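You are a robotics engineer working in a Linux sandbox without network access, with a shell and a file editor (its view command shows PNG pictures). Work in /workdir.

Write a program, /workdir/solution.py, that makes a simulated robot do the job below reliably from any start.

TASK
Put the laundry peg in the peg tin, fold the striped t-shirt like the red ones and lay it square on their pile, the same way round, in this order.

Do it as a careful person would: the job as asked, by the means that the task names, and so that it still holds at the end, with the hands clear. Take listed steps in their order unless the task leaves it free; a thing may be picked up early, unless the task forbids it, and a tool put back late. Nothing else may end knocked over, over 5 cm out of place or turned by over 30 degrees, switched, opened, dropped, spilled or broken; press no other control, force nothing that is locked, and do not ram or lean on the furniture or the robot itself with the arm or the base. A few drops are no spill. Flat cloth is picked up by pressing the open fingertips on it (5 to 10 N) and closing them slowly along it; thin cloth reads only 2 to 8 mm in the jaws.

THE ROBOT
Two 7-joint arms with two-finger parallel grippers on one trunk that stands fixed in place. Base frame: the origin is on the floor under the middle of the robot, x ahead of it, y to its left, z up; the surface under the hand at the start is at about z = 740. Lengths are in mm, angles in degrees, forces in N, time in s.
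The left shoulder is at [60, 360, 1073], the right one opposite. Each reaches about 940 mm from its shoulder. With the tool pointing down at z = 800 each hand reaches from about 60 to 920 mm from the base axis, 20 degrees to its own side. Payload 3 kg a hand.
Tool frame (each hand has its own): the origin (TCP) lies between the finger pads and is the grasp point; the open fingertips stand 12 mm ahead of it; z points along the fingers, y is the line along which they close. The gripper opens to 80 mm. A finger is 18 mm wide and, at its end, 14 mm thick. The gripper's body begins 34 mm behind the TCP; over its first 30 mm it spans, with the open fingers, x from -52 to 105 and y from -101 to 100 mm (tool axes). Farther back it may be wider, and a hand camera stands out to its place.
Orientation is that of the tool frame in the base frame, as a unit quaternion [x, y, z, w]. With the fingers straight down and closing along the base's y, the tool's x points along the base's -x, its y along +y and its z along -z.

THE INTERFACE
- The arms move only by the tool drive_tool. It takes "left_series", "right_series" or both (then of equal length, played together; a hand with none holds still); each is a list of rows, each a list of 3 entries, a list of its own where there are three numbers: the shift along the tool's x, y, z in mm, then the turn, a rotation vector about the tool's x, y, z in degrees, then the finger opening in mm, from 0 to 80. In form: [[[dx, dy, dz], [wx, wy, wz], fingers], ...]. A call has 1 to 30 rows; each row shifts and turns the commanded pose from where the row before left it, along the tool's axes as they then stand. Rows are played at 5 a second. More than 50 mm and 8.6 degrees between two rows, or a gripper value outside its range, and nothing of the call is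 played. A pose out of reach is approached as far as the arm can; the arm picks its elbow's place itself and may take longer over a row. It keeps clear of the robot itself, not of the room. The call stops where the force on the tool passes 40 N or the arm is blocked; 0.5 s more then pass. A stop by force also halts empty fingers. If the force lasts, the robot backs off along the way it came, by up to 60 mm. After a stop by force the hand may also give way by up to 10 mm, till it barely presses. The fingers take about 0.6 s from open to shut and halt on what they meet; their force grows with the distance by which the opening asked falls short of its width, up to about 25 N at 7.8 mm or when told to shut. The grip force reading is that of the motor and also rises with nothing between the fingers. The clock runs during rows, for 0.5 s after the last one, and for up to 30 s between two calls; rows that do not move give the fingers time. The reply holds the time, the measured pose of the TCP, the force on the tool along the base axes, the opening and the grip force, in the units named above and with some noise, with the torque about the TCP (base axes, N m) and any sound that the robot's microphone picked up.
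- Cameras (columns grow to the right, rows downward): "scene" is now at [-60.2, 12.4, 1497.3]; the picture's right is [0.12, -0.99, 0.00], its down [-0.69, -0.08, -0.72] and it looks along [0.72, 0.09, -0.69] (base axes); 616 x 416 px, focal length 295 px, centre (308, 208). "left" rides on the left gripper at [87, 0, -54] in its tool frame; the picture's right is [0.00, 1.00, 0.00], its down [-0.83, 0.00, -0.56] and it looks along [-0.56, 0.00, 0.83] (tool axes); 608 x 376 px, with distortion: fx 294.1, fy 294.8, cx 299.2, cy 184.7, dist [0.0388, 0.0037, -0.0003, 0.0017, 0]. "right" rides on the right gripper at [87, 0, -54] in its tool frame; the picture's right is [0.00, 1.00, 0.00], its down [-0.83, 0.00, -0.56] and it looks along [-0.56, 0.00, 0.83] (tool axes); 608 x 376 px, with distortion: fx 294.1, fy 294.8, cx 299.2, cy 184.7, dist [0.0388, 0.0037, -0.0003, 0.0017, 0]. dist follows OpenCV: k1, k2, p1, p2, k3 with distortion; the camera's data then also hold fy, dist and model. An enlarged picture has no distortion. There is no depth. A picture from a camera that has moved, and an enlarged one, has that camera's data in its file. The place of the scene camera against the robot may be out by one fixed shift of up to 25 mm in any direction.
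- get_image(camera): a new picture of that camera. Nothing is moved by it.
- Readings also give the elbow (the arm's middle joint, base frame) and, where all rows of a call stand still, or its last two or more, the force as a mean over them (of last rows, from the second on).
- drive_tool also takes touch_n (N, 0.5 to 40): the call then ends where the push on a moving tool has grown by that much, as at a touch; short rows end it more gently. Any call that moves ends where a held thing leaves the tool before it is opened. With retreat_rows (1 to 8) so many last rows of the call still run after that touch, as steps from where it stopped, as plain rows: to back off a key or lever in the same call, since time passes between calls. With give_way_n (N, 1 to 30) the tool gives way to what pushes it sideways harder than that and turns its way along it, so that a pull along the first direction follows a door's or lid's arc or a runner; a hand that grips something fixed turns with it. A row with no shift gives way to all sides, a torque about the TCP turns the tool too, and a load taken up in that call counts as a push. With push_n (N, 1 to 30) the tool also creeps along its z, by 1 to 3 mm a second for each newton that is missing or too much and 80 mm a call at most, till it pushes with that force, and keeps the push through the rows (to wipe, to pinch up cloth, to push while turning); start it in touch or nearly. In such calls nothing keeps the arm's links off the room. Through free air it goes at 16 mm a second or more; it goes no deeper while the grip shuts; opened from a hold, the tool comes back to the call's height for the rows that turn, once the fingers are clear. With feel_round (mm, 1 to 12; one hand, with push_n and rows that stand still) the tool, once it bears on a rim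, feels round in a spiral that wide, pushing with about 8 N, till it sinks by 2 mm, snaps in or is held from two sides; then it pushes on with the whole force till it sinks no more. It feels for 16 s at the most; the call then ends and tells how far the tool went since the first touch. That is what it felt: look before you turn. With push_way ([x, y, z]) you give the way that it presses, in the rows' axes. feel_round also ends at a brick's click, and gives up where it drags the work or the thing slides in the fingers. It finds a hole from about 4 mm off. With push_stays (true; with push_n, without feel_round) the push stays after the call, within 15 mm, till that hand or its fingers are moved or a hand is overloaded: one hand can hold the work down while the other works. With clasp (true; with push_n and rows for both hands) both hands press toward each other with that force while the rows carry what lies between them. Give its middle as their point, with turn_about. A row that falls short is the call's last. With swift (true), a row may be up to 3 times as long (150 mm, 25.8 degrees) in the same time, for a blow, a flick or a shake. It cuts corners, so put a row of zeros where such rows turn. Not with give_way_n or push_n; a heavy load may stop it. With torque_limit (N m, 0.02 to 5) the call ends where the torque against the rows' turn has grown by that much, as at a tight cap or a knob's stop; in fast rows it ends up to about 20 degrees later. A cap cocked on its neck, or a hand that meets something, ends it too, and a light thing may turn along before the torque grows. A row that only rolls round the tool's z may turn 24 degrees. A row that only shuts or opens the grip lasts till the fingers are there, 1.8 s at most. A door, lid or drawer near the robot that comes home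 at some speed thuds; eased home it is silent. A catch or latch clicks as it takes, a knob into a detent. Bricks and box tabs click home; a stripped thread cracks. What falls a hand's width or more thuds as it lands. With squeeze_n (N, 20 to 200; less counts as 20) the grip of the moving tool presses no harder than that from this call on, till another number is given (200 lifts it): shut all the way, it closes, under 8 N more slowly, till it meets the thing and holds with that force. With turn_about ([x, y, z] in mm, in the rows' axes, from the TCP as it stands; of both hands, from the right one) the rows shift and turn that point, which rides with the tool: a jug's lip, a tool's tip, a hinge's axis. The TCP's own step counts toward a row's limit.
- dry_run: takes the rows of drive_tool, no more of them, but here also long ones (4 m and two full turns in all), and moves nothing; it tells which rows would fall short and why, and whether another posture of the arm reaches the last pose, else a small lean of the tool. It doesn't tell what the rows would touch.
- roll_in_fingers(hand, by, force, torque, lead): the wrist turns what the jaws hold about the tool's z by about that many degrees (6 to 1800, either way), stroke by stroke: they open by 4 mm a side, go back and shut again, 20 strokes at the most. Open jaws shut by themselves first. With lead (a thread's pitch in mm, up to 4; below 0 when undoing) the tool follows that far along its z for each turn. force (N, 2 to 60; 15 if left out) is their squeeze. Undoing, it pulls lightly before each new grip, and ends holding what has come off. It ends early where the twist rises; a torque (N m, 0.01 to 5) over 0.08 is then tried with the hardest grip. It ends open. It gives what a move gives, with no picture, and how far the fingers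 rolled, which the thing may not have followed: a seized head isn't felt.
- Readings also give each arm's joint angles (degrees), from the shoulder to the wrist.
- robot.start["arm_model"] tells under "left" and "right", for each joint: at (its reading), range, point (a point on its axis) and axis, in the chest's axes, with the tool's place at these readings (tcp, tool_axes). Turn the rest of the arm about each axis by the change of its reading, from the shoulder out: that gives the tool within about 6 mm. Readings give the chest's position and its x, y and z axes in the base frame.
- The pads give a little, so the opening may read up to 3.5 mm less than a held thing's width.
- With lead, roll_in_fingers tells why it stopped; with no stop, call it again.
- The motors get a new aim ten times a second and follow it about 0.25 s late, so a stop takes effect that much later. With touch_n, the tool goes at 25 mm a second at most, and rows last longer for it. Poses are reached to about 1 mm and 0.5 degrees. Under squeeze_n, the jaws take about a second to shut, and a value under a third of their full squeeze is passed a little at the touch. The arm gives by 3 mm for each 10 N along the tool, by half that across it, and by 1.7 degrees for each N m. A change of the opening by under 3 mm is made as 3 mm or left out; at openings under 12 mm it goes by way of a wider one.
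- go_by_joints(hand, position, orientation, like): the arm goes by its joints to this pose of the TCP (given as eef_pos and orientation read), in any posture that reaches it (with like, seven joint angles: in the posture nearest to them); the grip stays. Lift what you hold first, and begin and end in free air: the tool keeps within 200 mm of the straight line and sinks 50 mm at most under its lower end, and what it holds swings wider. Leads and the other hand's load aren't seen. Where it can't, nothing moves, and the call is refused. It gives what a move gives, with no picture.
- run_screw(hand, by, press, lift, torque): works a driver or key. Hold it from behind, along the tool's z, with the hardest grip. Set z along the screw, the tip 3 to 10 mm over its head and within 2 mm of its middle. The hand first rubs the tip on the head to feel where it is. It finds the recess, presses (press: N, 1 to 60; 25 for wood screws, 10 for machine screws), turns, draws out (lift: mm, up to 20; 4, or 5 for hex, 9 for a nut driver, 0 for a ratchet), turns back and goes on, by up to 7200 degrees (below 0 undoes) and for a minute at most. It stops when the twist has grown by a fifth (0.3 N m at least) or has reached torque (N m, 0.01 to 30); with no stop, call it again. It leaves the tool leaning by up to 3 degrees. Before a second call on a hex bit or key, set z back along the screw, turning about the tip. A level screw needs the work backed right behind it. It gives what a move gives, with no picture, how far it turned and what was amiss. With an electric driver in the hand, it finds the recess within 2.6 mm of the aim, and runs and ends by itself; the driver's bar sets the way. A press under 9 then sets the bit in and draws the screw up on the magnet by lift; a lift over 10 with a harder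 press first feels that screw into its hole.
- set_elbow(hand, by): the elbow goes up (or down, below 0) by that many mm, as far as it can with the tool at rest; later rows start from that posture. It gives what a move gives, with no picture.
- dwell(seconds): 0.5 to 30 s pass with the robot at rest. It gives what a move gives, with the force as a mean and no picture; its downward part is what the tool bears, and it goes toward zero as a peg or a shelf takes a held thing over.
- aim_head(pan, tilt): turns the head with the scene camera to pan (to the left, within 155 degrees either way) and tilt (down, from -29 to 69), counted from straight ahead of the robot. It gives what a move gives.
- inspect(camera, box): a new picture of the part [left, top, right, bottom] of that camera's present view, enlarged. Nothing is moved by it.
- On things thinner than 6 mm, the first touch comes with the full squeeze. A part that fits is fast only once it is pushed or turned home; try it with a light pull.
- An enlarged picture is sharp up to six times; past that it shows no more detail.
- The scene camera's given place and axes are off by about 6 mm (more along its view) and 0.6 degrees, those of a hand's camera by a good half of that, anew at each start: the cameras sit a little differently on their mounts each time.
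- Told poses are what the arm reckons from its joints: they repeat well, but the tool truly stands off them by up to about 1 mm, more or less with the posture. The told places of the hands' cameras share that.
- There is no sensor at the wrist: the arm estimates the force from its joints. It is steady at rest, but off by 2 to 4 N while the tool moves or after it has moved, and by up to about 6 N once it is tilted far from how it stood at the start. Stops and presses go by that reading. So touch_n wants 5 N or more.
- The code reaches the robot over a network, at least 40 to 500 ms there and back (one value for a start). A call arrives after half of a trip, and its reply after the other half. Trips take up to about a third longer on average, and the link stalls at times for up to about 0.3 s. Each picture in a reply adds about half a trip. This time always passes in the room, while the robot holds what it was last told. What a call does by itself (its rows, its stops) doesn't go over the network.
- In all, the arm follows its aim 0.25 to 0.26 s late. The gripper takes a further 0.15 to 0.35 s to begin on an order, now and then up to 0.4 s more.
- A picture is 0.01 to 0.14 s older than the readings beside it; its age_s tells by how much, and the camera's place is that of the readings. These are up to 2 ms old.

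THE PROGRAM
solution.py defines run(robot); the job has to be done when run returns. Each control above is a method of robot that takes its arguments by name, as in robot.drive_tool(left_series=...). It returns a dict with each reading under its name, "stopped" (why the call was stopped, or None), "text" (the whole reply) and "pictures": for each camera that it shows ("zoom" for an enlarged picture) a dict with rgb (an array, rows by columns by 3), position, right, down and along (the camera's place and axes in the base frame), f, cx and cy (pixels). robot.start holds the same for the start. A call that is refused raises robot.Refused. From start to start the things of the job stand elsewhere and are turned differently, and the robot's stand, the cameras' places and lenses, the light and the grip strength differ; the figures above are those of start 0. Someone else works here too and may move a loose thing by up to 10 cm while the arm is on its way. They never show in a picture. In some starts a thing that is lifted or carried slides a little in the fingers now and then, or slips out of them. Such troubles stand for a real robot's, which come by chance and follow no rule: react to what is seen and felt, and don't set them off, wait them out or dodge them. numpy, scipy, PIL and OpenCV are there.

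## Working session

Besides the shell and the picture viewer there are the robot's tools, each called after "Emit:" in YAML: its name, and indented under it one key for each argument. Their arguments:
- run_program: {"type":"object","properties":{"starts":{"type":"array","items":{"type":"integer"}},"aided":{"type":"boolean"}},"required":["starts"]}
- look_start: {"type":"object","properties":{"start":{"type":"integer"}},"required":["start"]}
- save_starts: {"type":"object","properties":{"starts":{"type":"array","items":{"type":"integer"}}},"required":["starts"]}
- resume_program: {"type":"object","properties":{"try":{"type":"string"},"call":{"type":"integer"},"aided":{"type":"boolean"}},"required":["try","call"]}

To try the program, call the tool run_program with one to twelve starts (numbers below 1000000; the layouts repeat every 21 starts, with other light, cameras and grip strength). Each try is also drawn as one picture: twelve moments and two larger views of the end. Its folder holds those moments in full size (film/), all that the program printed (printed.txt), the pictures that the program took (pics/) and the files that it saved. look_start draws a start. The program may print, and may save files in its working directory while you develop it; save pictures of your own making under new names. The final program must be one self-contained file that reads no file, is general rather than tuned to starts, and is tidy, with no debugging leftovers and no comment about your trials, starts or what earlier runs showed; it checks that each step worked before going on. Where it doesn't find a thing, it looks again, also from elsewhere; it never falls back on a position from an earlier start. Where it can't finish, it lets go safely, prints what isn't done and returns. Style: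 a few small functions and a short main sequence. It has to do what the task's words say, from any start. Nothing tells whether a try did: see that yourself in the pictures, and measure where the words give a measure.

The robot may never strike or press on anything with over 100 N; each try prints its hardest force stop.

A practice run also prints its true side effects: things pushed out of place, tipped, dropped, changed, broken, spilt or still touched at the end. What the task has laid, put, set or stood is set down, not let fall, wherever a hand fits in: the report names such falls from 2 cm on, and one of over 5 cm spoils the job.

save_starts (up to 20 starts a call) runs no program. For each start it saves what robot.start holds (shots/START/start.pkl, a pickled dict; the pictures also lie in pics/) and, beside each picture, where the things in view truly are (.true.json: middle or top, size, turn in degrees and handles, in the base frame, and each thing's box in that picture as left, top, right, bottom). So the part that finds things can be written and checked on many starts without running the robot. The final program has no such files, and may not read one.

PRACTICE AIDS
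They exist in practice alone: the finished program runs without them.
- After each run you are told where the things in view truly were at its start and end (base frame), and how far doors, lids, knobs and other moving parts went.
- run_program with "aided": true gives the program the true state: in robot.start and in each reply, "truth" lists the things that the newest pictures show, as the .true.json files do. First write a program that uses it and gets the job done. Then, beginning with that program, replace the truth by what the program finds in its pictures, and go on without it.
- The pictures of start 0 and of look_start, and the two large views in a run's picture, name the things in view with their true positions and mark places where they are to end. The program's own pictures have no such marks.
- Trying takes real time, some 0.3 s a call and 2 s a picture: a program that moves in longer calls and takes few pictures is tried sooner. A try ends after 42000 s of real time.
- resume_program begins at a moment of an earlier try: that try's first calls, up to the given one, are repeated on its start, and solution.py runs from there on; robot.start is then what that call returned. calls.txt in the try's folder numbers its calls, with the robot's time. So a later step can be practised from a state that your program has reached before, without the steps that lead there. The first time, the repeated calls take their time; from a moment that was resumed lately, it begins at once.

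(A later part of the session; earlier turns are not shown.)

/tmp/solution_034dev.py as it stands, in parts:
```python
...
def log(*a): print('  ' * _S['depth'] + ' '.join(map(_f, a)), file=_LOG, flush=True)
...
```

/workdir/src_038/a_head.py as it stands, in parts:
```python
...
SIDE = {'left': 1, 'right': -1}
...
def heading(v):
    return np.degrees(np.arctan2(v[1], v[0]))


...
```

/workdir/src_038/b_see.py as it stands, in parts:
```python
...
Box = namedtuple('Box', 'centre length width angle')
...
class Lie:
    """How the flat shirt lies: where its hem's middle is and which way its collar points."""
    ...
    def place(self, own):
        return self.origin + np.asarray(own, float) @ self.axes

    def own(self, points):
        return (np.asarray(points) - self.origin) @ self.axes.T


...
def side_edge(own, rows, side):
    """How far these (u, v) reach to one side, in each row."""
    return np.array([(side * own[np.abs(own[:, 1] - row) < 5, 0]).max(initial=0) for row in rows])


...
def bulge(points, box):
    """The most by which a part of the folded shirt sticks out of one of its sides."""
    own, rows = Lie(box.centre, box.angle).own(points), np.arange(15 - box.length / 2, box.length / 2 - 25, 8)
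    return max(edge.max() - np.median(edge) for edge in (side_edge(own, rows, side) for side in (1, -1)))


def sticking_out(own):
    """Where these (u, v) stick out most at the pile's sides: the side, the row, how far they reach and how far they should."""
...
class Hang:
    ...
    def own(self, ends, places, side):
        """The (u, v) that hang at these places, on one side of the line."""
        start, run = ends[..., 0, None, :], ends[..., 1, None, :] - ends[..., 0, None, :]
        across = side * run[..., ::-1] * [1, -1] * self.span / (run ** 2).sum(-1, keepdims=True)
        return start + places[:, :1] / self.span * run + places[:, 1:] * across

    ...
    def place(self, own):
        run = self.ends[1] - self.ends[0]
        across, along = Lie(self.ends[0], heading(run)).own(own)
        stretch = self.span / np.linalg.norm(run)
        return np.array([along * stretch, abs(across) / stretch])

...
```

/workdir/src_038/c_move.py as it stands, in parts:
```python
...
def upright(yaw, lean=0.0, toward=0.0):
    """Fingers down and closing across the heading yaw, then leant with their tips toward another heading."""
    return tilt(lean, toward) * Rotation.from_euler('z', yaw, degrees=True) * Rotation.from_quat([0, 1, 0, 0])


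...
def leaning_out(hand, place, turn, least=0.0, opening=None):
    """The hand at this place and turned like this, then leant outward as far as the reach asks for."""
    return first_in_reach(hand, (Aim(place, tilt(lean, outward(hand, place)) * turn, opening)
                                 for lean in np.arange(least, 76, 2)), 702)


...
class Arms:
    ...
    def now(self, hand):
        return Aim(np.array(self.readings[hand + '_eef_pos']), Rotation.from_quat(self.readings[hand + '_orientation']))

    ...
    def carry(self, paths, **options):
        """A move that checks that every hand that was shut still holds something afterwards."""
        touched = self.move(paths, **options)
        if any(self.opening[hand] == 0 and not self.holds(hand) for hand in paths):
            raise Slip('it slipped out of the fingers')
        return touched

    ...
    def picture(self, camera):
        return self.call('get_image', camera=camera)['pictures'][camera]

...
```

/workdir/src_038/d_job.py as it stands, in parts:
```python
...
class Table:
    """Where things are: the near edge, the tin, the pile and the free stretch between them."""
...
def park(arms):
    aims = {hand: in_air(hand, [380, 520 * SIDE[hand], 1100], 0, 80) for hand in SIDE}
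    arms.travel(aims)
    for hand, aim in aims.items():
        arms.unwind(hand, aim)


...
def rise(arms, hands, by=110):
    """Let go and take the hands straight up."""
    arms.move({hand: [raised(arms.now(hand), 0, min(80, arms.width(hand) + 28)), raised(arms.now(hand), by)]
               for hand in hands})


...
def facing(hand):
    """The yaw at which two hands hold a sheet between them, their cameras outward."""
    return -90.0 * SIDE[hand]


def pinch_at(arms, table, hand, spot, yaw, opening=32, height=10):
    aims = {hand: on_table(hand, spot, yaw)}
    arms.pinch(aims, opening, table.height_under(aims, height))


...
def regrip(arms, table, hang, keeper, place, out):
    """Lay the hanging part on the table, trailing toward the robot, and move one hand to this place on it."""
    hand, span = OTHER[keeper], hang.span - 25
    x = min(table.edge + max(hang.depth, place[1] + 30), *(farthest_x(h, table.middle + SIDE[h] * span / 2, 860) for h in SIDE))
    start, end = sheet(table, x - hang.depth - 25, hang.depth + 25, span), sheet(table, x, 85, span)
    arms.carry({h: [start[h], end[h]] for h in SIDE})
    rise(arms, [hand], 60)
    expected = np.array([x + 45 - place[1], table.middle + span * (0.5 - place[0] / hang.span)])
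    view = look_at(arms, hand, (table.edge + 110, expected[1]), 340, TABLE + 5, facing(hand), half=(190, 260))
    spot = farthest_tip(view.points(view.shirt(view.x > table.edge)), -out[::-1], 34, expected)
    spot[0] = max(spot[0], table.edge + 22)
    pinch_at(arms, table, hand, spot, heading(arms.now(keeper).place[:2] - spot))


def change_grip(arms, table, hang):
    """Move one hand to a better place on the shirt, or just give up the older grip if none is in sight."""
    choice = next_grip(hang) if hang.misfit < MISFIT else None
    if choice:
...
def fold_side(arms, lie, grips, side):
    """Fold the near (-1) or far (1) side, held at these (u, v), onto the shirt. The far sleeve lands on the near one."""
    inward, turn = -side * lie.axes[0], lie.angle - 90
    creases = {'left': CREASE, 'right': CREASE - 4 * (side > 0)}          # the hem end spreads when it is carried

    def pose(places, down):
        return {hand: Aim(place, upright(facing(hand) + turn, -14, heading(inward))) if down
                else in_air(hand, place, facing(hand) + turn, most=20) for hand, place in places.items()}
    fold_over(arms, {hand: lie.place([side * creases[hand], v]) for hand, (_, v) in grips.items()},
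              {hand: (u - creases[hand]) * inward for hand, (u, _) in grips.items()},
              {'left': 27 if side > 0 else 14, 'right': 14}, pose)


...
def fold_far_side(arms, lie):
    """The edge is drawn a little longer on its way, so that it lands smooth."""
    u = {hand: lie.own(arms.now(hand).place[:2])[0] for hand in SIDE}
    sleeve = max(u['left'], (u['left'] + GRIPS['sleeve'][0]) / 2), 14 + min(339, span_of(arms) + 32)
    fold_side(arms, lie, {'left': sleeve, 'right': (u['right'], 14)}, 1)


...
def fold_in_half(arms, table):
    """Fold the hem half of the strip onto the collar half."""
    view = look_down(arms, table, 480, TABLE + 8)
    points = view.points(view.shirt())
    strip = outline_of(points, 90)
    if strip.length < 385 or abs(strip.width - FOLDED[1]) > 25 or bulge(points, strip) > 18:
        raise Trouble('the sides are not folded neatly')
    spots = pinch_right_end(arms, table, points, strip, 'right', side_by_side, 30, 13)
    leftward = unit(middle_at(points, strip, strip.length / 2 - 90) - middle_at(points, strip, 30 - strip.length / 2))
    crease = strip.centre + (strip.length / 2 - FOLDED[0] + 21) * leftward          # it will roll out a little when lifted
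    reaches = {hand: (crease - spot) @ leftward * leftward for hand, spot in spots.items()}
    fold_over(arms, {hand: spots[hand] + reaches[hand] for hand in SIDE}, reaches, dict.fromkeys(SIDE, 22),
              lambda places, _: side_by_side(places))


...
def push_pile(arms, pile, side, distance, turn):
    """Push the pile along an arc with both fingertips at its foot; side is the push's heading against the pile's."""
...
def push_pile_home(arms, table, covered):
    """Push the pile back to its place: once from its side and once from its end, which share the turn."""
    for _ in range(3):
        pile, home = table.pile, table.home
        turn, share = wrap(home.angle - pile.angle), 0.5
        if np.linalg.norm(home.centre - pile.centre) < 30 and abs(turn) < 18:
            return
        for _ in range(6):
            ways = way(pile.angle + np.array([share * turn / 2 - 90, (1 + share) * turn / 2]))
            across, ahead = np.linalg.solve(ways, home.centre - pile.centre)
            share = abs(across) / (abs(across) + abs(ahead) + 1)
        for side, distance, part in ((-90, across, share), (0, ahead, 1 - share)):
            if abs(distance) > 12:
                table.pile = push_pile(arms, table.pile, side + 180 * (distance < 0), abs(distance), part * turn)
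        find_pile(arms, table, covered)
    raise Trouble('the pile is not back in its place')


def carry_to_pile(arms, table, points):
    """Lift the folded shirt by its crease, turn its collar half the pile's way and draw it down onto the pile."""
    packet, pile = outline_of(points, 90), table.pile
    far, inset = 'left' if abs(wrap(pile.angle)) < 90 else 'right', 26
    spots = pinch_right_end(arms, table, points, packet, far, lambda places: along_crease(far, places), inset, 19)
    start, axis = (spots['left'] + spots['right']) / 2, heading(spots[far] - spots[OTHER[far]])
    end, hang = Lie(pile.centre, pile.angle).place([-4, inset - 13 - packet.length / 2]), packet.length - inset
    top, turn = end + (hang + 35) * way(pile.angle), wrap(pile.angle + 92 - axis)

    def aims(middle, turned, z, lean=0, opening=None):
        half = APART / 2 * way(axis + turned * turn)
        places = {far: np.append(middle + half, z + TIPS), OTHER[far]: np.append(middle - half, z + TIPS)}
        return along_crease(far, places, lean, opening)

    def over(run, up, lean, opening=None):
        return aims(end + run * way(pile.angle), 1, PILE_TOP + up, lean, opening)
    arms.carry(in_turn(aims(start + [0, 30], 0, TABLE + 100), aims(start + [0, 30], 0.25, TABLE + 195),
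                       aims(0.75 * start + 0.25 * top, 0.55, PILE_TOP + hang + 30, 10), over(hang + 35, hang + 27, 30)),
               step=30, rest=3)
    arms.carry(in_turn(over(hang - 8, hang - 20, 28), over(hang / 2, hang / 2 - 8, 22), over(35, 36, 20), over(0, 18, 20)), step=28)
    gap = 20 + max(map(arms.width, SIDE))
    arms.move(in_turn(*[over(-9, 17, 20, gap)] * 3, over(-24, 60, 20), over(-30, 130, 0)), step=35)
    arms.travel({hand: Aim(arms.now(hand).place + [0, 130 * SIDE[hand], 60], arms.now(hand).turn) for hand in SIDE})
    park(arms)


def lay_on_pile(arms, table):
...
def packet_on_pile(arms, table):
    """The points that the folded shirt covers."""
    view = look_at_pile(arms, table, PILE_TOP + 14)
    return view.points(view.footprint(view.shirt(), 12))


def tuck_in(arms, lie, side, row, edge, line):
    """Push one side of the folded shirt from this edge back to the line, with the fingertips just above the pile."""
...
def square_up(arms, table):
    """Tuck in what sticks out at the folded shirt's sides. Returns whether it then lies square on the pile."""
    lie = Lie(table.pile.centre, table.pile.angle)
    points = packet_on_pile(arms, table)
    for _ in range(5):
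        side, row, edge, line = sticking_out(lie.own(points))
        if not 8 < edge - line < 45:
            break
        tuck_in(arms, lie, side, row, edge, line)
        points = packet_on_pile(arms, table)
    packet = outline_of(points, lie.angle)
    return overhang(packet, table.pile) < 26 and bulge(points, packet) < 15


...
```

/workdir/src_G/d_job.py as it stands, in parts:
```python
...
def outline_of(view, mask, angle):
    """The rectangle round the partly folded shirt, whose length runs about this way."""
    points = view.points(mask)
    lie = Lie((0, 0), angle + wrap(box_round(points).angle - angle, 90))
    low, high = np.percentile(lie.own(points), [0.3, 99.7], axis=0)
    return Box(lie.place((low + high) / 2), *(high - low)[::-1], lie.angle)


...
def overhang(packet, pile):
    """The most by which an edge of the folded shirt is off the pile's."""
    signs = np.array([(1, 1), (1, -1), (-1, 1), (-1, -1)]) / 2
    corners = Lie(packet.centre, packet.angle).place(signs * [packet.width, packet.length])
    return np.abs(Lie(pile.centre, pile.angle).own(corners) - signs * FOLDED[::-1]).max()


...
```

View /workdir/pics/m.png

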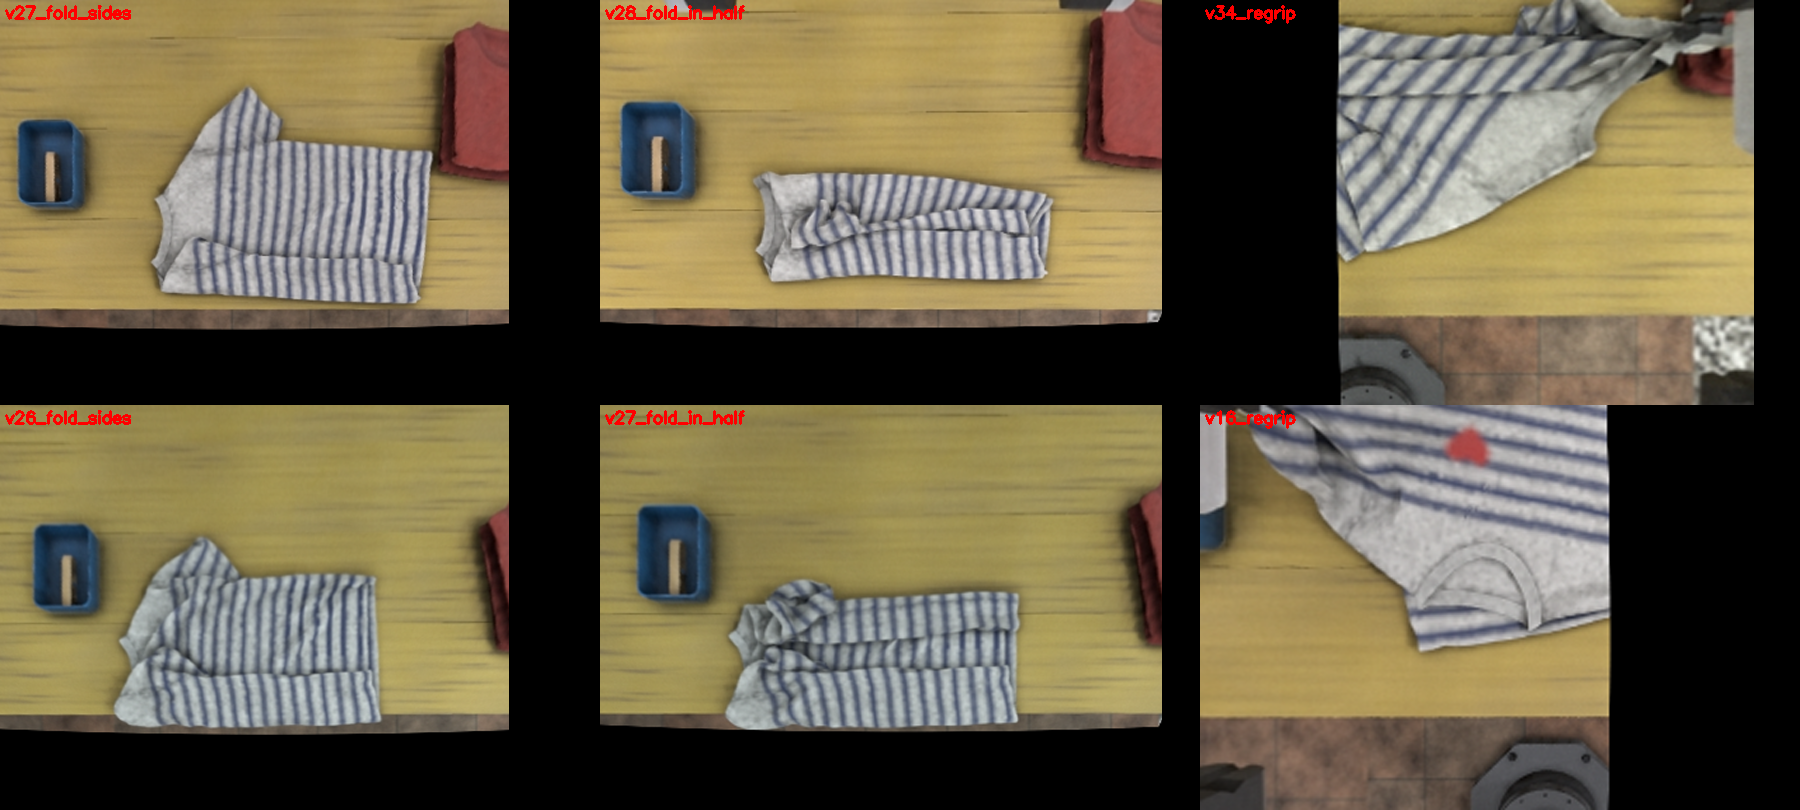

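```bash
cd /workdir; cat > dev/t_regrip.py <<'E'
import re,glob,sys,numpy as np
rows=[]
for f in sorted(glob.glob('runs/03[48]_start*/log.txt')+glob.glob('runs/028_start*/log.txt')):
    L=open(f).read().split('\n')
    for i,l in enumerate(L):
        m=re.search(r'> regrip .*\) (left|right) \[([-\d.]+), ([-\d.]+)\]',l)
        if not m: continue
        keeper=m.group(1); K=keeper[0].upper(); H='L' if K=='R' else 'R'
        ind=len(l)-len(l.lstrip()); blk=[]
        for k in L[i+1:]:
            if len(k)-len(k.lstrip())<=ind: break
            blk.append(k)
        t='\n'.join(blk)
        kp=re.search(K+r'\[(\d+),(-?\d+),(\d+)\]',t)
        sh=re.search(r'SHORT (?:left|right) \d+ \d+ \[([-\d.]+), ([-\d.]+), [-\d.]+\].*meet',t)
        ps=re.findall(r'push_n '+H+r'\[(\d+),(-?\d+),(\d+)\]',t)
        if not kp or not ps: continue
        kp=np.array(kp.groups(),float); p=np.array(sh.groups() if sh else ps[0][:2],float)
        rows.append((np.linalg.norm(p-kp[:2]),f[5:17],keeper,kp[:2],p,bool(sh),'no cloth' in t))
rows.sort(key=lambda r:r[0])
for r in rows[:45]: print(round(r[0]),*r[1:])
print(len(rows), sum(r[-1] for r in rows))
E
python3 dev/t_regrip.py; grep -n "meet the other" -B1 runs/038_start217/log.txt | cut -c1-240
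```

```text
189 038_start220 right [ 743. -261.] [ 631.6 -107.9] True True
192 038_start220 right [ 745. -263.] [ 631.6 -108.6] True True
192 038_start220 right [ 758. -249.] [ 630.5 -105.5] True True
199 038_start220 right [ 758. -261.] [ 631.6 -107.3] True True
200 038_start220 right [ 759. -262.] [ 631.6 -107.7] True True
201 038_start220 right [ 760. -262.] [ 631.6 -108. ] True True
201 038_start220 left [782. 158.] [606.4  60.1] True True
205 034_start92/ left [766.  39.] [599.8 -81.6] True True
208 028_start79/ left [783. 159.] [627.1  21.1] True True
209 038_start217 right [ 784. -244.] [ 626.6 -106.7] True True
211 034_start96/ right [ 743. -369.] [ 633. -189.] False False
214 038_start220 right [ 744. -265.] [620. -90.] False False
221 034_start85/ left [784. 188.] [613.  48.] False False
228 034_start100 left [778. 224.] [611.  69.] False False
230 034_start96/ left [771.  99.] [605. -60.] False False
232 038_start217 right [ 781. -253.] [ 594.5 -115.8] True True
233 038_start213 left [771. 176.] [586.  34.] False False
234 034_start96/ left [784.  50.] [600. -94.] False False
234 028_start69/ right [ 825. -180.] [673.  -2.] False False
234 038_start216 left [827. 224.] [670.  50.] False False
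240 034_start97/ left [796. 214.] [598.  78.] False False
250 038_start219 left [797. 130.] [598. -22.] False False
251 028_start77/ left [796. 195.] [603.  35.] False False
252 034_start86/ left [833. 130.] [625. -12.] False False
255 034_start89/ left [856. 121.] [667. -50.] False False
257 034_start99/ left [793. 208.] [602.  36.] False False
259 028_start83/ left [787. 140.] [594. -33.] False False
260 038_start222 left [810.  62.] [ 613. -107.] False False
260 034_start85/ right [ 796. -294.] [ 577. -154.] False False
262 034_start88/ left [789. 193.] [598.  14.] False False
265 028_start79/ right [ 827. -237.] [ 598. -104.] False False
266 034_start99/ left [821. 151.] [606.  -5.] False False
266 034_start85/ left [799. 150.] [600. -26.] False False
267 028_start82/ right [ 817. -254.] [600. -98.] False False
268 038_start211 left [804. 156.] [605. -23.] False False
272 038_start220 left [774. 234.] [618.  11.] False False
274 034_start97/ left [798. 227.] [607.  30.] False False
277 034_start100 left [799. 179.] [588.   0.] False False
280 038_start215 left [844. 124.] [645. -73.] False False
281 028_start71/ right [ 859. -351.] [ 621. -202.] False False
282 028_start71/ left [813. 110.] [ 627. -102.] False False
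284 034_start91/ right [ 770. -259.] [607. -27.] False False
284 034_start90/ right [ 906. -222.] [660. -80.] False False
284 034_start89/ right [ 871. -331.] [ 657. -144.] False False
284 028_start72/ right [ 766. -284.] [717.  -4.] False False
137 11
124-    #79 t151.5 r2437 squeeze_n swift L[628,-97,1009] F[-1,1,1] w32.2 g0 q[25,44,26,65,-24,81,-40] 
125:    SHORT left 250 54 [594.5, -115.8, 762.0]  row 1 (row 1: the arm would meet the other arm; short by 45.0 mm and 13.0 degrees)
--
127-    #81 t155.6 r2512 squeeze_n swift L[629,-96,995] F[0,-1,2] w42.2 g0 q[24,44,25,66,-24,80,-40] 
128:    SHORT left 236 54 [594.5, -115.8, 762.0]  row 1 (row 1: the arm would meet the other arm; short by 54.0 mm and 13.0 degrees)
--
148-    #95 t190.8 r3405 swift L[634,-88,1008] F[-1,-1,-1] w80.0 g0 q[26,42,20,67,-20,79,-42] 
149:    SHORT left 21 1 [626.6, -106.7, 1013.7]  row 5 (row 5: the arm would meet the other arm; short by 21.0 mm and 0.0 degrees)
--
151-    #97 t192.8 r3456 squeeze_n swift L[633,-88,1003] F[1,-1,-1] w31.9 g0 q[26,42,20,68,-20,78,-41] 
152:    SHORT left 245 52 [589.1, -97.5, 762.0]  row 1 (row 1: the arm would meet the other arm; short by 42.0 mm and 12.0 degrees)
--
154-    #99 t196.9 r3560 squeeze_n swift L[633,-86,989] F[1,-1,1] w42.2 g0 q[26,42,20,70,-20,76,-41] 
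155:    SHORT left 231 52 [589.1, -97.5, 762.0]  row 1 (row 1: the arm would meet the other arm; short by 53.0 mm and 13.0 degrees)
```

```bash
cd /workdir; ls -t dev/*.py | head -30; grep -l dev_run dev/*.py; cat dev/names.py; cat $(grep -l dev_run dev/*.py | grep -v wrap | xargs ls -t | head -1); grep -n "fold_in_half\|find_pile\|find_edge\|Table\|tin" runs/038_start224/log.txt | head -30; grep -n "#11[0-9] " runs/038_start224/log.txt | cut -c1-200; cat dev/t_last.py
```

```text
dev/t_regrip.py
dev/t_stage.py
dev/t_last.py
dev/t_dir.py
dev/x.py
dev/t_pegreg.py
dev/t_101.py
dev/t_weak.py
dev/t_slip.py
dev/t_all.py
dev/t_true.py
dev/t_exp.py
dev/t_far.py
dev/t_strip2.py
dev/t_neck.py
dev/t_sq.py
dev/names.py
dev/wrap.py
dev/t_res.py
dev/x3.py
dev/t_ang.py
dev/t_one.py
dev/fake.py
dev/x2.py
dev/t_chk.py
dev/t_strip.py
dev/t_pk.py
dev/t_seq.py
dev/t_end.py
dev/t_cmp.py
dev/e10.py
dev/e11.py
dev/e4.py
dev/e5.py
dev/e6.py
dev/e7.py
dev/e8.py
dev/e9.py
dev/wrap.py
dev/x2.py
dev/x3.py

TRACE_STEPS = '''put_peg_in_tin pick_peg set_peg_down peg_in_tin bring_peg_to_tin move_shirt pinch_corner take_far_corner hang_taut regrip lay_across fold_side pinch_far_side fold_sides fold_in_half find_pile lay_on_pile let_go pinch_right_end draw_pile make_room slide square_up packet_on_pile push_pile push_pile_home carry_to_pile lies_square covers_pile tuck_in'''
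TRACE_VALUES = '''find_peg free_spot find_box find_edge flatness outline_of next_grip bulge near_crease overhang lies_true collar_heading neck_offset sticking_out'''

def edges(arms, table):
    view = look_at_pile(arms, table, PILE_TOP + 14)
    points = view.points(view.footprint(view.shirt(), 12))
    lie, rows = Lie(table.pile.centre, table.pile.angle), np.arange(-100, 105, 10)
    out = {side: side_edge(lie.own(points), rows, side) for side in (1, -1)}
    log('EDGES', str({k: v.round().astype(int).tolist() for k, v in out.items()}), overhang(outline_of(points, table.pile.angle), table.pile))
    return lie, rows, out
def packet_on_pile(arms, table): return edges(arms, table)
def tuck(arms, lie, side, row, start, goal, z=3, opening=30):
    def aim(u, up=0):
        return Aim(np.append(lie.place([side * (u + 9), row]), PILE_TOP + TIPS + z + up), upright(lie.angle + 90), opening)
    arms.travel({'right': [aim(start + 18, 120), aim(start + 18, 20)]})
    arms.move({'right': [aim(start + 18), aim(goal), aim(goal), aim(start + 15)]}, step=14)
    arms.travel({'right': aim(start + 15, 120)})
def dev_run(robot):
    arms = Arms.__new__(Arms)
    arms.robot, arms.readings, arms.opening, arms.newest = robot, dict(robot.start), {h: 80.0 for h in SIDE}, 'left'
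    arms.camera = arms.picture('scene')
    table = Table.__new__(Table)
    table.tin, table.edge, table.middle = Box(np.array([740., 400]), 125, 85, 0), 520., -4.
    table.pile = Box(np.array([644.5, -242.5]), 229, 189, 10.08); table.home = Box(np.array([763., -341]), 229, 189, 26)
    view = look_at(arms, 'left', (621, 69), 400, TABLE + 22, others={'right': aside(table, 'right')})
    carry_to_pile(arms, table, view.points(view.shirt()))
    lie, rows, out = packet_on_pile(arms, table)
    for side in (1, -1):
        edge = out[side]
        row = np.average(rows, weights=np.maximum(edge - edge.max() + 8, 0))
        tuck(arms, lie, side, row, edge.max(), 80)
        lie, rows, out = packet_on_pile(arms, table)
6:< find_edge 480.00
9:< find_edge 514.60
10:> put_peg_in_tin . .
12:    view v03_put_peg_in_tin
25:  > bring_peg_to_tin . .
27:      view v06_bring_peg_to_tin
30:      view v07_bring_peg_to_tin
36:  > peg_in_tin . .
38:      view v08_peg_in_tin
40:  < peg_in_tin True
42:  > find_pile . .
44:      view v09_find_pile
47:  < find_pile ([765.8, -374.5],229.00,189.00,0.00)
56:    > find_pile . .
58:        view v10_find_pile
60:    < find_pile ([764.1, -453.4],229.00,189.00,9.87)
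153:> fold_in_half . .
155:    view v21_fold_in_half
171:  > find_pile . .
173:      view v23_find_pile
175:  < find_pile ([766.2, -452.9],229.00,189.00,9.46)
184:    > find_pile . .
186:        view v24_find_pile
188:    < find_pile ([637.6, -240.9],229.00,189.00,10.30)
272:  > find_pile . . True
274:      view v32_find_pile
276:  < find_pile ([765.9, -367.3],229.00,189.00,4.33)
185:      #110 t210.1 r3835 swift L[470,439,1020] F[0,0,-1] w80.2 g0 q[-118,50,114,143,-48,71,-19] R[627,-240,1069] F[-1,1,0] w79.8 g0 q[23,13,-12,100,5,78,8] 
189:  #112 t212.3 r3843 swift L[606,82,1070] F[0,1,-1] w80.2 g0 q[-26,33,65,93,-22,83,42] R[468,-461,1020] F[0,0,2] w79.8 g0 q[14,-20,-27,146,-11,53,-50] 
194:      #114 t215.2 r3854 swift L[380,522,1102] F[1,0,-1] w80.2 g0 q[-56,-39,26,147,17,70,-42] R[380,-519,1101] F[-1,1,1] w79.8 g0 q[-3,-38,-20,148,-14,69,-14] 
195:      #115 t216.9 r3858 hand position orientation like 
196:      #116 t220.7 r3870 swift L[688,117,882] F[0,0,-2] w80.2 g0 q[5,36,18,98,-13,49,-145] R[542,-156,882] F[-3,4,2] w79.8 g0 q[35,11,-14,144,-26,6,41] 
197:      #117 t222.7 r3894 squeeze_n swift L[690,-11,771] F[0,0,0] w41.0 g0 q[15,59,21,77,-24,50,-132] R[541,-27,771] F[-5,2,2] w40.7 g0 q[50,36,-17,127,-23,1,55] 
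198:      #118 t226.0 r4030 push_n L[688,8,762] F[0,-2,6] w5.3 g26 q[13,58,21,80,-25,47,-132] R[542,-7,763] F[-4,3,3] w6.1 g26 q[52,38,-16,124,-22,2,56] 
200:    #119 t231.4 r4227 L[744,-141,997] F[1,0,0] w4.2 g26 q[40,54,0,54,-29,55,-24] R[777,-287,1000] F[-5,1,2] w5.7 g26 q[-16,26,21,103,33,31,-131] 
import sys,glob,re; sys.path.insert(0,'/workdir/dev')
from t_end import *
def pile_of(d,upto):
    p=None
    for l in open(d+'/log.txt'):
        m=re.search(r'< find_pile \(\[([-\d.]+), ([-\d.]+)\],229.00,189.00,([-\d.]+)\)',l)
        if m: p=(np.array([float(m[1]),float(m[2])]),float(m[3]))
        if upto in l: break
    return p
def top(f,c,ang,level=790,R=175,res=0.7):
    pic,a,k,truth=pickle.load(open(f,'rb'))
    L=Lie(c,ang); v,u=np.meshgrid(np.arange(R,-R,-res),np.arange(-R,R,res),indexing='ij')
    P=L.place(np.stack([u,v],-1)); col,row=project(pic,np.dstack([P,np.full(u.shape,level)]))
    im=cv2.remap(pic['rgb'],col.astype(np.float32),row.astype(np.float32),cv2.INTER_CUBIC)[...,::-1].copy()
    px=lambda u,v:(int((u+R)/res),int((R-v)/res))
    for g,colr in((0,(0,255,255)),(25,(0,0,255))):
        for su in(-1,1):
            for sv in(-1,1): cv2.drawMarker(im,px(su*(94.5+g),sv*(114.5+g)),colr,cv2.MARKER_CROSS,14,1)
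    return im
if __name__=='__main__':
    ims,labs=[],[]
    for d in sorted(glob.glob(sys.argv[1])):
        F=sorted(glob.glob(d+'/*packet_on_pile.pkl'))
        for f in (F if len(sys.argv)>2 else F[-1:]):
            n=f.split('/')[-1][:3]; ims.append(top(f,*pile_of(d,n+'_packet'))); labs.append(d.split('/')[-1][4:]+' '+n)
    if len(sys.argv)>2: mont(ims,'/workdir/pics/end.png',6,333,333,labs)
    else: mont(ims,'/workdir/pics/end.png',4,500,500,labs)
```

```bash
cd /workdir; sed -n 128,215p runs/038_start224/log.txt | cut -c1-230; grep -n "JOB\|DONE" runs/038_start224/printed.txt; grep -n "find_box" runs/038_start224/log.txt | head -5; sed -n 94,104p runs/038_start224/calls.txt | cut -c1-120
```

```text
    #79 t144.9 r2778 touch_n L[665,175,1211] F[0,-3,0] w2.3 g26 q[-2,15,22,79,-5,87,-70] R[665,-199,1214] F[-1,3,0] w2.3 g26 q[-3,13,21,81,-4,87,-72] stopped in row 4 (right hand): the force on the tool changed by as much as was a
      view v19_hang_taut
  < hang_taut Hang(span 374 mis 0.12 [[215, 352], [160, -6]] depth 404 front True)
  > lay_across . . {l:177.12,r:136.75}
    #81 t150.6 r2907 L[455,123,771] F[1,-2,0] w2.3 g26 q[13,24,14,142,-23,15,-41] R[494,-241,770] F[-1,4,1] w2.3 g26 q[0,23,11,144,-20,13,-59] 
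    > fold_side . Lie([624.6, -256.0],90.0) {l:(177.12,375.74),r:(136.75,18.00)} -1
      #82 t153.7 r2991 L[610,119,770] F[0,0,0] w2.3 g26 q[4,44,20,103,-12,50,-61] R[571,-238,770] F[-2,1,1] w2.3 g26 q[-6,34,18,120,-11,42,-70] 
      #83 t155.7 r3038 L[645,120,866] F[-1,1,-2] w19.4 g0 q[3,38,22,96,-9,62,-63] R[604,-239,866] F[-2,1,-1] w19.4 g0 q[-7,26,20,114,-7,55,-73] 
  < lay_across Lie([624.6, -256.0],90.0)
  #84 t157.8 r3043 swift L[470,438,1020] F[1,0,0] w80.2 g0 q[-19,-19,8,147,3,52,-58] R[598,-13,1208] F[-1,3,3] w79.8 g0 q[17,21,19,70,-3,95,35] 
    view v20_fold_sides
  < flatness 0.98
  < near_crease (Lie([616.0, -247.8],90.0),3.34)
  > pinch_far_side . . [..] {h:Lie([609.6, -247.9],82.8),s:Lie([605.2, -258.6],87.0)}
    #86 t160.8 r3063 squeeze_n swift L[818,77,762] F[0,0,0] w39.9 g0 q[7,73,20,53,-1,48,-78] R[767,-248,761] F[-1,1,2] w39.9 g0 q[-6,56,18,82,-21,45,-63] 
    #87 t163.3 r3125 push_n L[798,74,756] F[0,-1,4] w0.0 g20 q[6,69,21,63,0,42,-78] R[747,-246,754] F[-1,2,3] w2.3 g26 q[-6,54,18,88,-21,42,-61] 
    #88 t165.3 r3174 squeeze_n swift L[814,78,758] F[0,1,2] w50.5 g0 q[7,72,20,55,-1,46,-78] 
    #89 t167.9 r3241 push_n L[790,77,757] F[-3,0,8] w16.3 g0 q[5,67,20,67,0,40,-78] 
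    #90 t169.8 r3284 squeeze_n L[790,77,757] F[0,1,5] w3.0 g26 q[5,67,20,67,-1,40,-78] 
  < pinch_far_side {l:166.60,r:135.69}
  < neck_offset 12
  < lies_true True
  > fold_side . Lie([616.0, -247.8],90.0) {l:(174.57,353),r:(130.57,14)} 1
    #91 t172.6 r3359 L[642,106,780] F[1,1,0] w3.0 g26 q[22,38,0,115,-21,15,-48] R[669,-234,768] F[-1,2,1] w2.3 g26 q[0,39,9,116,-35,13,-50] 
    #92 t174.7 r3424 L[608,105,879] F[-1,1,-1] w20.1 g0 q[21,22,4,124,-19,22,-49] R[634,-233,867] F[-4,2,0] w20.1 g0 q[-7,22,18,128,-28,19,-56] 
> fold_in_half . .
  #93 t176.9 r3430 swift L[470,438,1022] F[1,0,0] w80.2 g0 q[1,-19,-12,147,-5,52,-52] R[621,-13,1153] F[-1,-1,2] w80.2 g0 q[17,26,19,70,-3,92,34] 
    view v21_fold_in_half
  < outline_of ([615.2, -33.9],432.00,194.00,90.00)
  < bulge 12.00
  > pinch_right_end . . [..] ([615.2, -33.9],432.00,194.00,90.00) right <function side_by_side at 0x7f7a599485e0> 30 13
    #95 t179.3 r3437 swift L[380,520,1100] F[1,1,-1] w80.2 g0 q[-14,-36,-11,148,-7,68,-20] R[379,-520,1102] F[-3,1,0] w80.2 g0 q[-12,-37,-13,148,-8,68,-19] 
    #96 t182.1 r3445 swift L[547,-108,881] F[-1,0,-1] w80.2 g0 q[40,30,4,113,-18,18,26] R[695,-373,882] F[0,2,1] w80.2 g0 q[7,40,-11,86,7,74,-4] 
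    #97 t183.7 r3458 squeeze_n swift L[546,-239,766] F[-1,0,0] w44.8 g0 q[50,58,1,82,-19,22,35] R[696,-245,766] F[-2,0,1] w44.8 g0 q[14,53,-6,82,10,66,6] 
    #98 t186.9 r3559 push_n L[551,-220,758] F[2,-2,5] w3.4 g26 q[49,57,1,85,-19,20,34] R[693,-222,758] F[-2,0,6] w3.0 g26 q[15,54,-5,82,10,64,8] 
  < pinch_right_end {r:[695.2, -221.9],l:[545.2, -215.9]}
  #99 t191.3 r3697 L[536,145,774] F[1,0,0] w3.4 g26 q[2,39,10,141,-32,-32,19] R[686,156,775] F[-3,0,0] w3.0 g26 q[41,69,-2,54,3,47,34] 
  #100 t193.5 r3757 L[538,178,874] F[0,0,-2] w20.5 g0 q[-21,25,29,152,-30,-32,12] R[687,189,874] F[-3,1,-1] w20.1 g0 q[42,62,-2,55,3,49,36] 
> lay_on_pile . .
  #101 t196.3 r3768 swift L[469,438,1019] F[0,-1,0] w80.2 g0 q[-118,50,114,143,-48,70,-19] R[632,-11,1071] F[-3,1,2] w79.8 g0 q[32,29,-2,76,6,85,28] 
    view v22_lay_on_pile
  < outline_of ([617.5, 83.7],216.09,195.60,95.44)
  < bulge 9.86
  > find_pile . .
    #103 t198.4 r3775 swift L[470,438,1020] F[0,0,0] w80.2 g0 q[-118,50,114,143,-48,70,-19] R[755,-453,1070] F[0,0,-1] w79.8 g0 q[1,40,-14,59,7,94,-11] 
      view v23_find_pile
    < find_box ([762.0, -453.6],224.57,183.14,9.46)
  < find_pile ([766.2, -452.9],229.00,189.00,9.46)
  > draw_pile . . [636.6, -240.0]
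    > slide . Aim([766.2, -452.9, 752.0]) Aim([636.6, -240.0, 752.0])
      #105 t200.2 r3780 swift R[766,-453,797] F[-2,2,2] w79.8 g0 q[1,50,-11,85,11,46,-23] 
      #106 t201.8 r3788 push_n R[766,-454,790] F[-4,3,5] w79.8 g0 q[1,51,-11,85,12,46,-23] 
      #107 t203.0 r3796 push_n R[767,-454,787] F[-8,3,14] w79.8 g0 q[1,51,-10,84,12,45,-23] 
      #108 t207.2 r3822 push_n R[640,-243,787] F[3,-6,16] w79.0 g0 q[21,34,-9,117,10,28,-5] 
      #109 t208.7 r3831 R[637,-239,890] F[-3,0,0] w79.8 g0 q[23,22,-11,119,6,40,-2] 
      SHORT right 9 0 [640.3, -242.7, 897.0] 
    > find_pile . .
      #110 t210.1 r3835 swift L[470,439,1020] F[0,0,-1] w80.2 g0 q[-118,50,114,143,-48,71,-19] R[627,-240,1069] F[-1,1,0] w79.8 g0 q[23,13,-12,100,5,78,8] 
        view v24_find_pile
      < find_box ([633.3, -241.7],224.32,183.18,10.30)
    < find_pile ([637.6, -240.9],229.00,189.00,10.30)
  #112 t212.3 r3843 swift L[606,82,1070] F[0,1,-1] w80.2 g0 q[-26,33,65,93,-22,83,42] R[468,-461,1020] F[0,0,2] w79.8 g0 q[14,-20,-27,146,-11,53,-50] 
    view v25_lay_on_pile
  > carry_to_pile . . [..]
    < outline_of ([610.4, 79.4],205.56,188.11,95.83)
    > pinch_right_end . . [..] ([610.4, 79.4],205.56,188.11,95.83) left <function carry_to_pile.<locals>.<lambda> at 0x7f7a6dd03c40> 26 19
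      #114 t215.2 r3854 swift L[380,522,1102] F[1,0,-1] w80.2 g0 q[-56,-39,26,147,17,70,-42] R[380,-519,1101] F[-1,1,1] w79.8 g0 q[-3,-38,-20,148,-14,69,-14] 
      #115 t216.9 r3858 hand position orientation like 
      #116 t220.7 r3870 swift L[688,117,882] F[0,0,-2] w80.2 g0 q[5,36,18,98,-13,49,-145] R[542,-156,882] F[-3,4,2] w79.8 g0 q[35,11,-14,144,-26,6,41] 
      #117 t222.7 r3894 squeeze_n swift L[690,-11,771] F[0,0,0] w41.0 g0 q[15,59,21,77,-24,50,-132] R[541,-27,771] F[-5,2,2] w40.7 g0 q[50,36,-17,127,-23,1,55] 
      #118 t226.0 r4030 push_n L[688,8,762] F[0,-2,6] w5.3 g26 q[13,58,21,80,-25,47,-132] R[542,-7,763] F[-4,3,3] w6.1 g26 q[52,38,-16,124,-22,2,56] 
    < pinch_right_end {l:[688.3, 8.7],r:[539.1, -6.4]}
    #119 t231.4 r4227 L[744,-141,997] F[1,0,0] w4.2 g26 q[40,54,0,54,-29,55,-24] R[777,-287,1000] F[-5,1,2] w5.7 g26 q[-16,26,21,103,33,31,-131] 
    #120 t235.0 r4373 L[532,-180,812] F[1,0,1] w4.2 g26 q[50,46,2,92,-32,37,-2] R[565,-328,812] F[-1,1,2] w5.7 g26 q[-30,24,33,138,58,13,-163] 
    #121 t237.3 r4432 L[502,-185,924] F[1,0,0] w26.2 g0 q[39,37,15,89,-11,56,-20] R[534,-332,924] F[-3,1,1] w25.8 g0 q[-27,4,26,138,25,46,-123] 
    #122 t238.7 r4435 swift L[502,-55,983] F[1,0,0] w26.2 g0 q[28,16,16,112,-5,53,-31] R[534,-462,984] F[-2,0,1] w25.8 g0 q[-35,1,17,130,19,61,-132] 
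    #123 t241.2 r4440 swift L[379,520,1099] F[0,0,0] w79.8 g0 q[-9,-37,-15,148,-10,68,-18] R[380,-520,1100] F[0,0,-2] w80.2 g0 q[-53,-39,23,148,15,69,-40] 
> square_up . .
  > packet_on_pile . .
    #124 t242.9 r4444 swift L[470,438,1020] F[1,1,0] w79.8 g0 q[7,-20,-18,147,-8,53,-50] R[626,-240,1070] F[-1,2,0] w80.2 g0 q[-38,20,57,100,-13,80,22] 
      view v26_packet_on_pile
  < packet_on_pile [..]
  < sticking_out (-1,44.92,124.33,102.50)
  > tuck_in . Lie([637.6, -240.9],10.3) -1 44.92 124.33 102.50
    #126 t245.4 r4451 swift R[655,-84,817] F[-3,0,0] w30.0 g0 q[-20,56,52,99,-54,54,-45] 
    #127 t248.2 r4491 R[656,-87,798] F[-3,0,1] w30.0 g0 q[-19,58,51,98,-55,53,-45] 
    #128 t249.4 r4494 swift R[655,-87,917] F[-2,0,-1] w30.0 g0 q[-25,47,60,100,-47,62,-49] 
  > packet_on_pile . .
1:JOB DONE at 316.3 [ 766. -374.  229.  189.    0.]
4:< find_box ([745.0, 358.8],145.00,87.50,0.00)
5:< find_box ([761.2, -377.5],247.50,190.00,0.00)
28:    < find_box ([729.8, 350.2],121.50,81.00,0.00)
31:    < find_box ([715.2, 350.0],96.00,79.50,0.00)
39:    < find_box ([740.5, 350.0],133.50,90.00,0.00)
94 177.0 s get_image
95 179.3 s drive_tool
96 182.1 s drive_tool
97 183.7 s drive_tool
98 186.9 s drive_tool
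99 191.3 s drive_tool
100 193.5 s drive_tool
101 196.3 s drive_tool
102 196.4 s get_image
103 198.4 s drive_tool
104 198.5 s get_image
```

```bash
cd /workdir; grep -n "> push_pile_home" -A60 runs/038_start217/log.txt | cut -c1-250
```

```text
417:> push_pile_home . . True
418-  > push_pile . ([638.1, -244.4],229.00,189.00,10.62) -90 120.91 -2.79
419-    #250 t568.8 r9743 swift R[612,-110,810] F[1,0,0] w80.0 g0 q[41,36,-14,110,-13,42,119] 
420-    #251 t571.6 r9749 touch_n R[613,-112,760] F[0,1,2] w80.0 g0 q[44,43,-18,108,-8,37,116] 
421-    #252 t578.3 r9885 touch_n R[643,-258,760] F[1,1,1] w80.0 g0 q[42,43,-28,114,2,30,100] 
422-    #253 t581.5 r9916 swift R[639,-223,910] F[1,0,0] w80.0 g0 q[16,20,-3,117,1,43,-32] 
423-  < push_pile ([657.5, -363.7],229.00,189.00,7.83)
424-  > push_pile . ([657.5, -363.7],229.00,189.00,7.83) 0 80.48 -1.88
425-    #254 t584.4 r9922 swift R[503,-385,810] F[0,0,0] w80.0 g0 q[-8,19,16,144,90,-4,-92] 
426-    #255 t587.2 r9928 touch_n R[504,-385,759] F[-1,-1,0] w80.0 g0 q[8,28,-1,134,120,1,-121] 
427-    #256 t592.4 r10011 touch_n R[612,-368,761] F[-1,-1,1] w80.0 g0 q[-27,48,39,110,108,-26,-124] 
428-    #257 t594.3 r10023 swift R[576,-370,886] F[0,-1,2] w80.0 g0 q[-21,29,24,107,163,-33,-183] 
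429-    SHORT right 24 32 [576.8, -370.8, 910.0]  row 4 (row 4: joint 5, 6 at its end (1 is at the shoulder); short by 4.0 mm and 4.0 degrees)
430-  < push_pile ([737.4, -354.1],229.00,189.00,5.95)
431-  > find_pile . . True
432-    #258 t595.3 r10026 swift L[470,441,1019] F[0,-1,0] w80.0 g0 q[-12,-19,1,147,0,52,-57] R[576,-370,887] F[0,-1,1] w80.0 g0 q[-21,29,25,107,163,-33,-183] 
433-    #259 t596.2 r10029 swift L[470,442,1020] F[-1,-1,-1] w80.0 g0 q[-12,-19,1,147,0,52,-57] R[577,-370,888] F[2,0,1] w80.0 g0 q[-21,29,24,107,163,-32,-183] 
434-    #260 t597.2 r10031 swift L[470,442,1020] F[0,0,-1] w80.0 g0 q[-12,-19,1,147,0,52,-57] R[578,-369,889] F[1,0,1] w80.0 g0 q[-21,29,24,107,163,-33,-182] 
435-    #261 t598.2 r10034 swift L[470,442,1020] F[0,0,0] w80.0 g0 q[-12,-19,1,147,0,52,-57] R[579,-369,890] F[-1,0,0] w80.0 g0 q[-21,29,25,107,163,-33,-183] 
436-    SHORT right 233 30 [726.9, -354.1, 1069.7]  row 1 (row 1: joint 5, 6 at its end (1 is at the shoulder); short by 77.0 mm and 10.0 degrees)
437-      view v51_find_pile
438-    < find_box ([749.5, -342.5],284.64,223.28,9.01)
439-  < find_pile ([749.5, -342.5],229.00,189.00,9.01)
440-> packet_on_pile . .
441-  #263 t599.7 r10038 swift L[469,441,1021] F[0,-1,-2] w80.0 g0 q[-12,-19,1,147,0,52,-57] R[580,-369,892] F[0,1,-1] w80.0 g0 q[-20,29,24,107,163,-33,-182] 
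442-  #264 t600.7 r10040 swift L[469,442,1020] F[0,-1,0] w80.0 g0 q[-12,-19,1,147,0,52,-57] R[581,-369,893] F[0,1,0] w80.0 g0 q[-20,29,24,107,163,-33,-182] 
443-  #265 t601.7 r10042 swift L[470,441,1020] F[-1,-1,-1] w80.0 g0 q[-12,-19,1,147,0,52,-57] R[581,-368,894] F[0,0,0] w80.0 g0 q[-20,28,24,107,163,-32,-181] 
444-  #266 t602.7 r10045 swift L[470,442,1020] F[-1,-1,-1] w80.0 g0 q[-12,-19,1,147,0,52,-57] R[582,-368,895] F[0,-1,-1] w80.0 g0 q[-20,28,24,107,163,-33,-181] 
445-  SHORT right 236 30 [738.9, -342.5, 1069.7]  row 1 (row 1: joint 5, 6 at its end (1 is at the shoulder); short by 78.0 mm and 10.0 degrees)
446-    view v52_packet_on_pile
447-< packet_on_pile [..]
448-#268 t604.3 r10049 swift L[448,461,1040] F[1,0,0] w80.0 g0 q[-15,-24,0,148,0,56,-48] R[575,-372,901] F[1,0,0] w80.0 g0 q[-21,27,25,109,163,-33,-181] 
449-#269 t605.4 r10051 swift L[436,471,1050] F[2,-1,0] w80.0 g0 q[-17,-26,0,148,0,58,-44] R[567,-378,906] F[-1,-1,1] w80.0 g0 q[-23,25,25,110,164,-32,-182] 
450-#270 t606.6 r10054 swift L[425,480,1060] F[1,0,-2] w80.0 g0 q[-18,-28,0,148,0,60,-41] R[558,-383,913] F[1,-1,1] w80.0 g0 q[-25,23,26,112,165,-32,-182] 
451-#271 t607.5 r10057 swift L[414,491,1070] F[0,-2,0] w80.0 g0 q[-20,-30,0,149,0,61,-37] R[550,-390,919] F[-1,0,-2] w80.0 g0 q[-27,22,28,114,165,-32,-183] 
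452-#272 t608.6 r10059 swift L[402,501,1080] F[1,0,-2] w80.0 g0 q[-22,-32,0,148,0,64,-33] R[541,-394,924] F[1,-1,1] w80.0 g0 q[-29,20,29,115,165,-33,-182] 
453-SHORT left 36 11 [380.0, 520.0, 1100.0]  row 1 (row 1: joint 5, 6 at its end (1 is at the shoulder); short by 82.0 mm and 6.0 degrees)
454-SHORT right 269 19 [380.0, -520.0, 1100.0]  row 1 (row 1: joint 5, 6 at its end (1 is at the shoulder); short by 82.0 mm and 6.0 degrees)
455-#273 t613.8 r10071 hand position orientation like 
```

```bash
cd /workdir; python3 - <<'E'
import re
p='src/d_job.py'; s=open(p).read()
def rep(a,b):
    global s
    assert s.count(a)==1,(a,s.count(a)); s=s.replace(a,b)
rep("""    expected = np.array([x + 45 - place[1], table.middle + span * (0.5 - place[0] / hang.span)])
""","""    expected = np.array([x + 45 - place[1], table.middle + span * (0.5 - place[0] / hang.span)])
    if np.linalg.norm(expected - end[keeper].place[:2]) < 250:          # the keeper's wrist makes room
        arms.carry({keeper: leaning_out(keeper, end[keeper].place, upright(facing(keeper), 20, facing(keeper)))})
""")
rep("""    pinch_at(arms, table, hand, spot, heading(arms.now(keeper).place[:2] - spot))
""","""    try:
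        pinch_at(arms, table, hand, spot, heading(arms.now(keeper).place[:2] - spot))
    except Slip:                        # from the same hold it would come to the same miss again
        rise(arms, [keeper], 60)
        raise
""")
rep("""                table.pile = push_pile(arms, table.pile, side + 180 * (distance < 0), abs(distance), part * turn)
""","""                table.pile = push_pile(arms, table.pile, side + 180 * (distance < 0), abs(distance), part * turn)
        park(arms)
""")
rep("""    points = packet_on_pile(arms, table)
    for _ in range(5):
        side, row, edge, line = sticking_out(lie.own(points))
        if not 8 < edge - line < 45:
            break
        tuck_in(arms, lie, side, row, edge, line)
        points = packet_on_pile(arms, table)
""","""    points, before = packet_on_pile(arms, table), {1: 48, -1: 48}
    for _ in range(4):
        side, row, edge, line = sticking_out(lie.own(points))
        if not 11 < edge - line < before[side] - 3:
            break
        tuck_in(arms, lie, side, row, edge, line)
        points, before[side] = packet_on_pile(arms, table), edge - line
""")
rep("place([-4, inset","place([5, inset")
rep("FOLDED[0] + 21)","FOLDED[0] + 17)")
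rep("CREASE - 4 * (side > 0)","CREASE - 10 * (side > 0)")
open(p,'w').write(s)
E
cat > dev/x4.py <<'E'

def dev_run(robot):
    arms = Arms.__new__(Arms)
    arms.robot, arms.readings, arms.opening, arms.newest = robot, dict(robot.start), {h: 0.0 for h in SIDE}, 'left'
    arms.camera = arms.picture('scene')
    table = Table.__new__(Table)
    table.tin, table.edge, table.middle = Box(np.array([740., 350]), 125, 85, 0), 514.6, -44.
    table.pile = Box(np.array([764.1, -453.4]), 229, 189, 9.87); table.home = Box(np.array([765.8, -374.5]), 229, 189, 0)
    fold_far_side(arms, Lie([616.0, -247.8], 90.0))
    fold_in_half(arms, table)
    lay_on_pile(arms, table)
    points = packet_on_pile(arms, table)
    lie, rows = Lie(table.pile.centre, table.pile.angle), np.arange(-100, 105, 10)
    print({side: side_edge(lie.own(points), rows, side).round().astype(int).tolist() for side in (1, -1)})
    packet = outline_of(points, lie.angle)
    print(packet, overhang(packet, table.pile), bulge(points, packet), sticking_out(lie.own(points)))
E
dev/build.sh dev/x4.py
```

```text
(no output)
```

Emit:
resume_program:
  try: "038_start224"
  call: 90

```text
start 224: the program ran to its end; ended at 242 s after 35 calls; force stops 0; side effects: yd pile was pushed out of place; picture: runs/039_start224/film.png
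truly, at the start (base frame, mm): laundry peg middle [621.0, -143.0, 748.0], turned 26.0 degrees; tin top [740.0, 350.0, 744.0], turned 0.0 degrees; striped t-shirt middle [722.0, 32.0, 762.0], its own corners (two of the hem, then the upper outer ends) [[673.0, 5.0, 743.0], [726.0, 38.0, 742.0], [759.0, -28.0, 741.0], [672.0, 144.0, 742.0]], the middle of its top edge [766.0, 69.0, 742.0], 22% lying open; peg tin middle [740.0, 350.0, 757.0], turned 0.0 degrees; folded red t-shirt middle [767.0, -380.0, 771.0], turned -90.0 degrees; folded red t-shirt middle [766.0, -378.0, 750.0], turned -92.0 degrees
truly, at the end (base frame, mm): laundry peg middle [722.0, 350.0, 752.0], turned 0.0 degrees; tin top [740.0, 350.0, 744.0], turned 0.0 degrees; striped t-shirt middle [632.0, -241.0, 796.0], its own corners (two of the hem, then the upper outer ends) [[723.0, -163.0, 786.0], [696.0, -297.0, 802.0], [699.0, -235.0, 800.0], [670.0, -162.0, 800.0]], the middle of its top edge [739.0, -217.0, 783.0], 28% lying open; folded red t-shirt middle [642.0, -247.0, 771.0], turned -80.0 degrees; folded red t-shirt middle [642.0, -238.0, 750.0], turned -83.0 degrees; peg tin middle [740.0, 350.0, 757.0], turned 0.0 degrees
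{1: [89, 88, 87, 86, 88, 89, 89, 91, 93, 94, 96, 98, 99, 99, 99, 99, 98, 98, 96, 89, 75], -1: [97, 97, 98, 98, 98, 98, 98, 100, 100, 101, 101, 102, 103, 103, 103, 103, 103, 104, 104, 103, 103]}
Box(centre=array([ 635.29814957, -239.65068082]), length=np.float64(218.53867188645785), width=np.float64(199.07449300206608), angle=np.float64(9.293307304382326)) 8.172167580364714 4.521679282538116 (1, np.float64(43.282263147075994), np.float64(98.96819037973816), np.float64(89.10425109619187))
sim time 242.3
```

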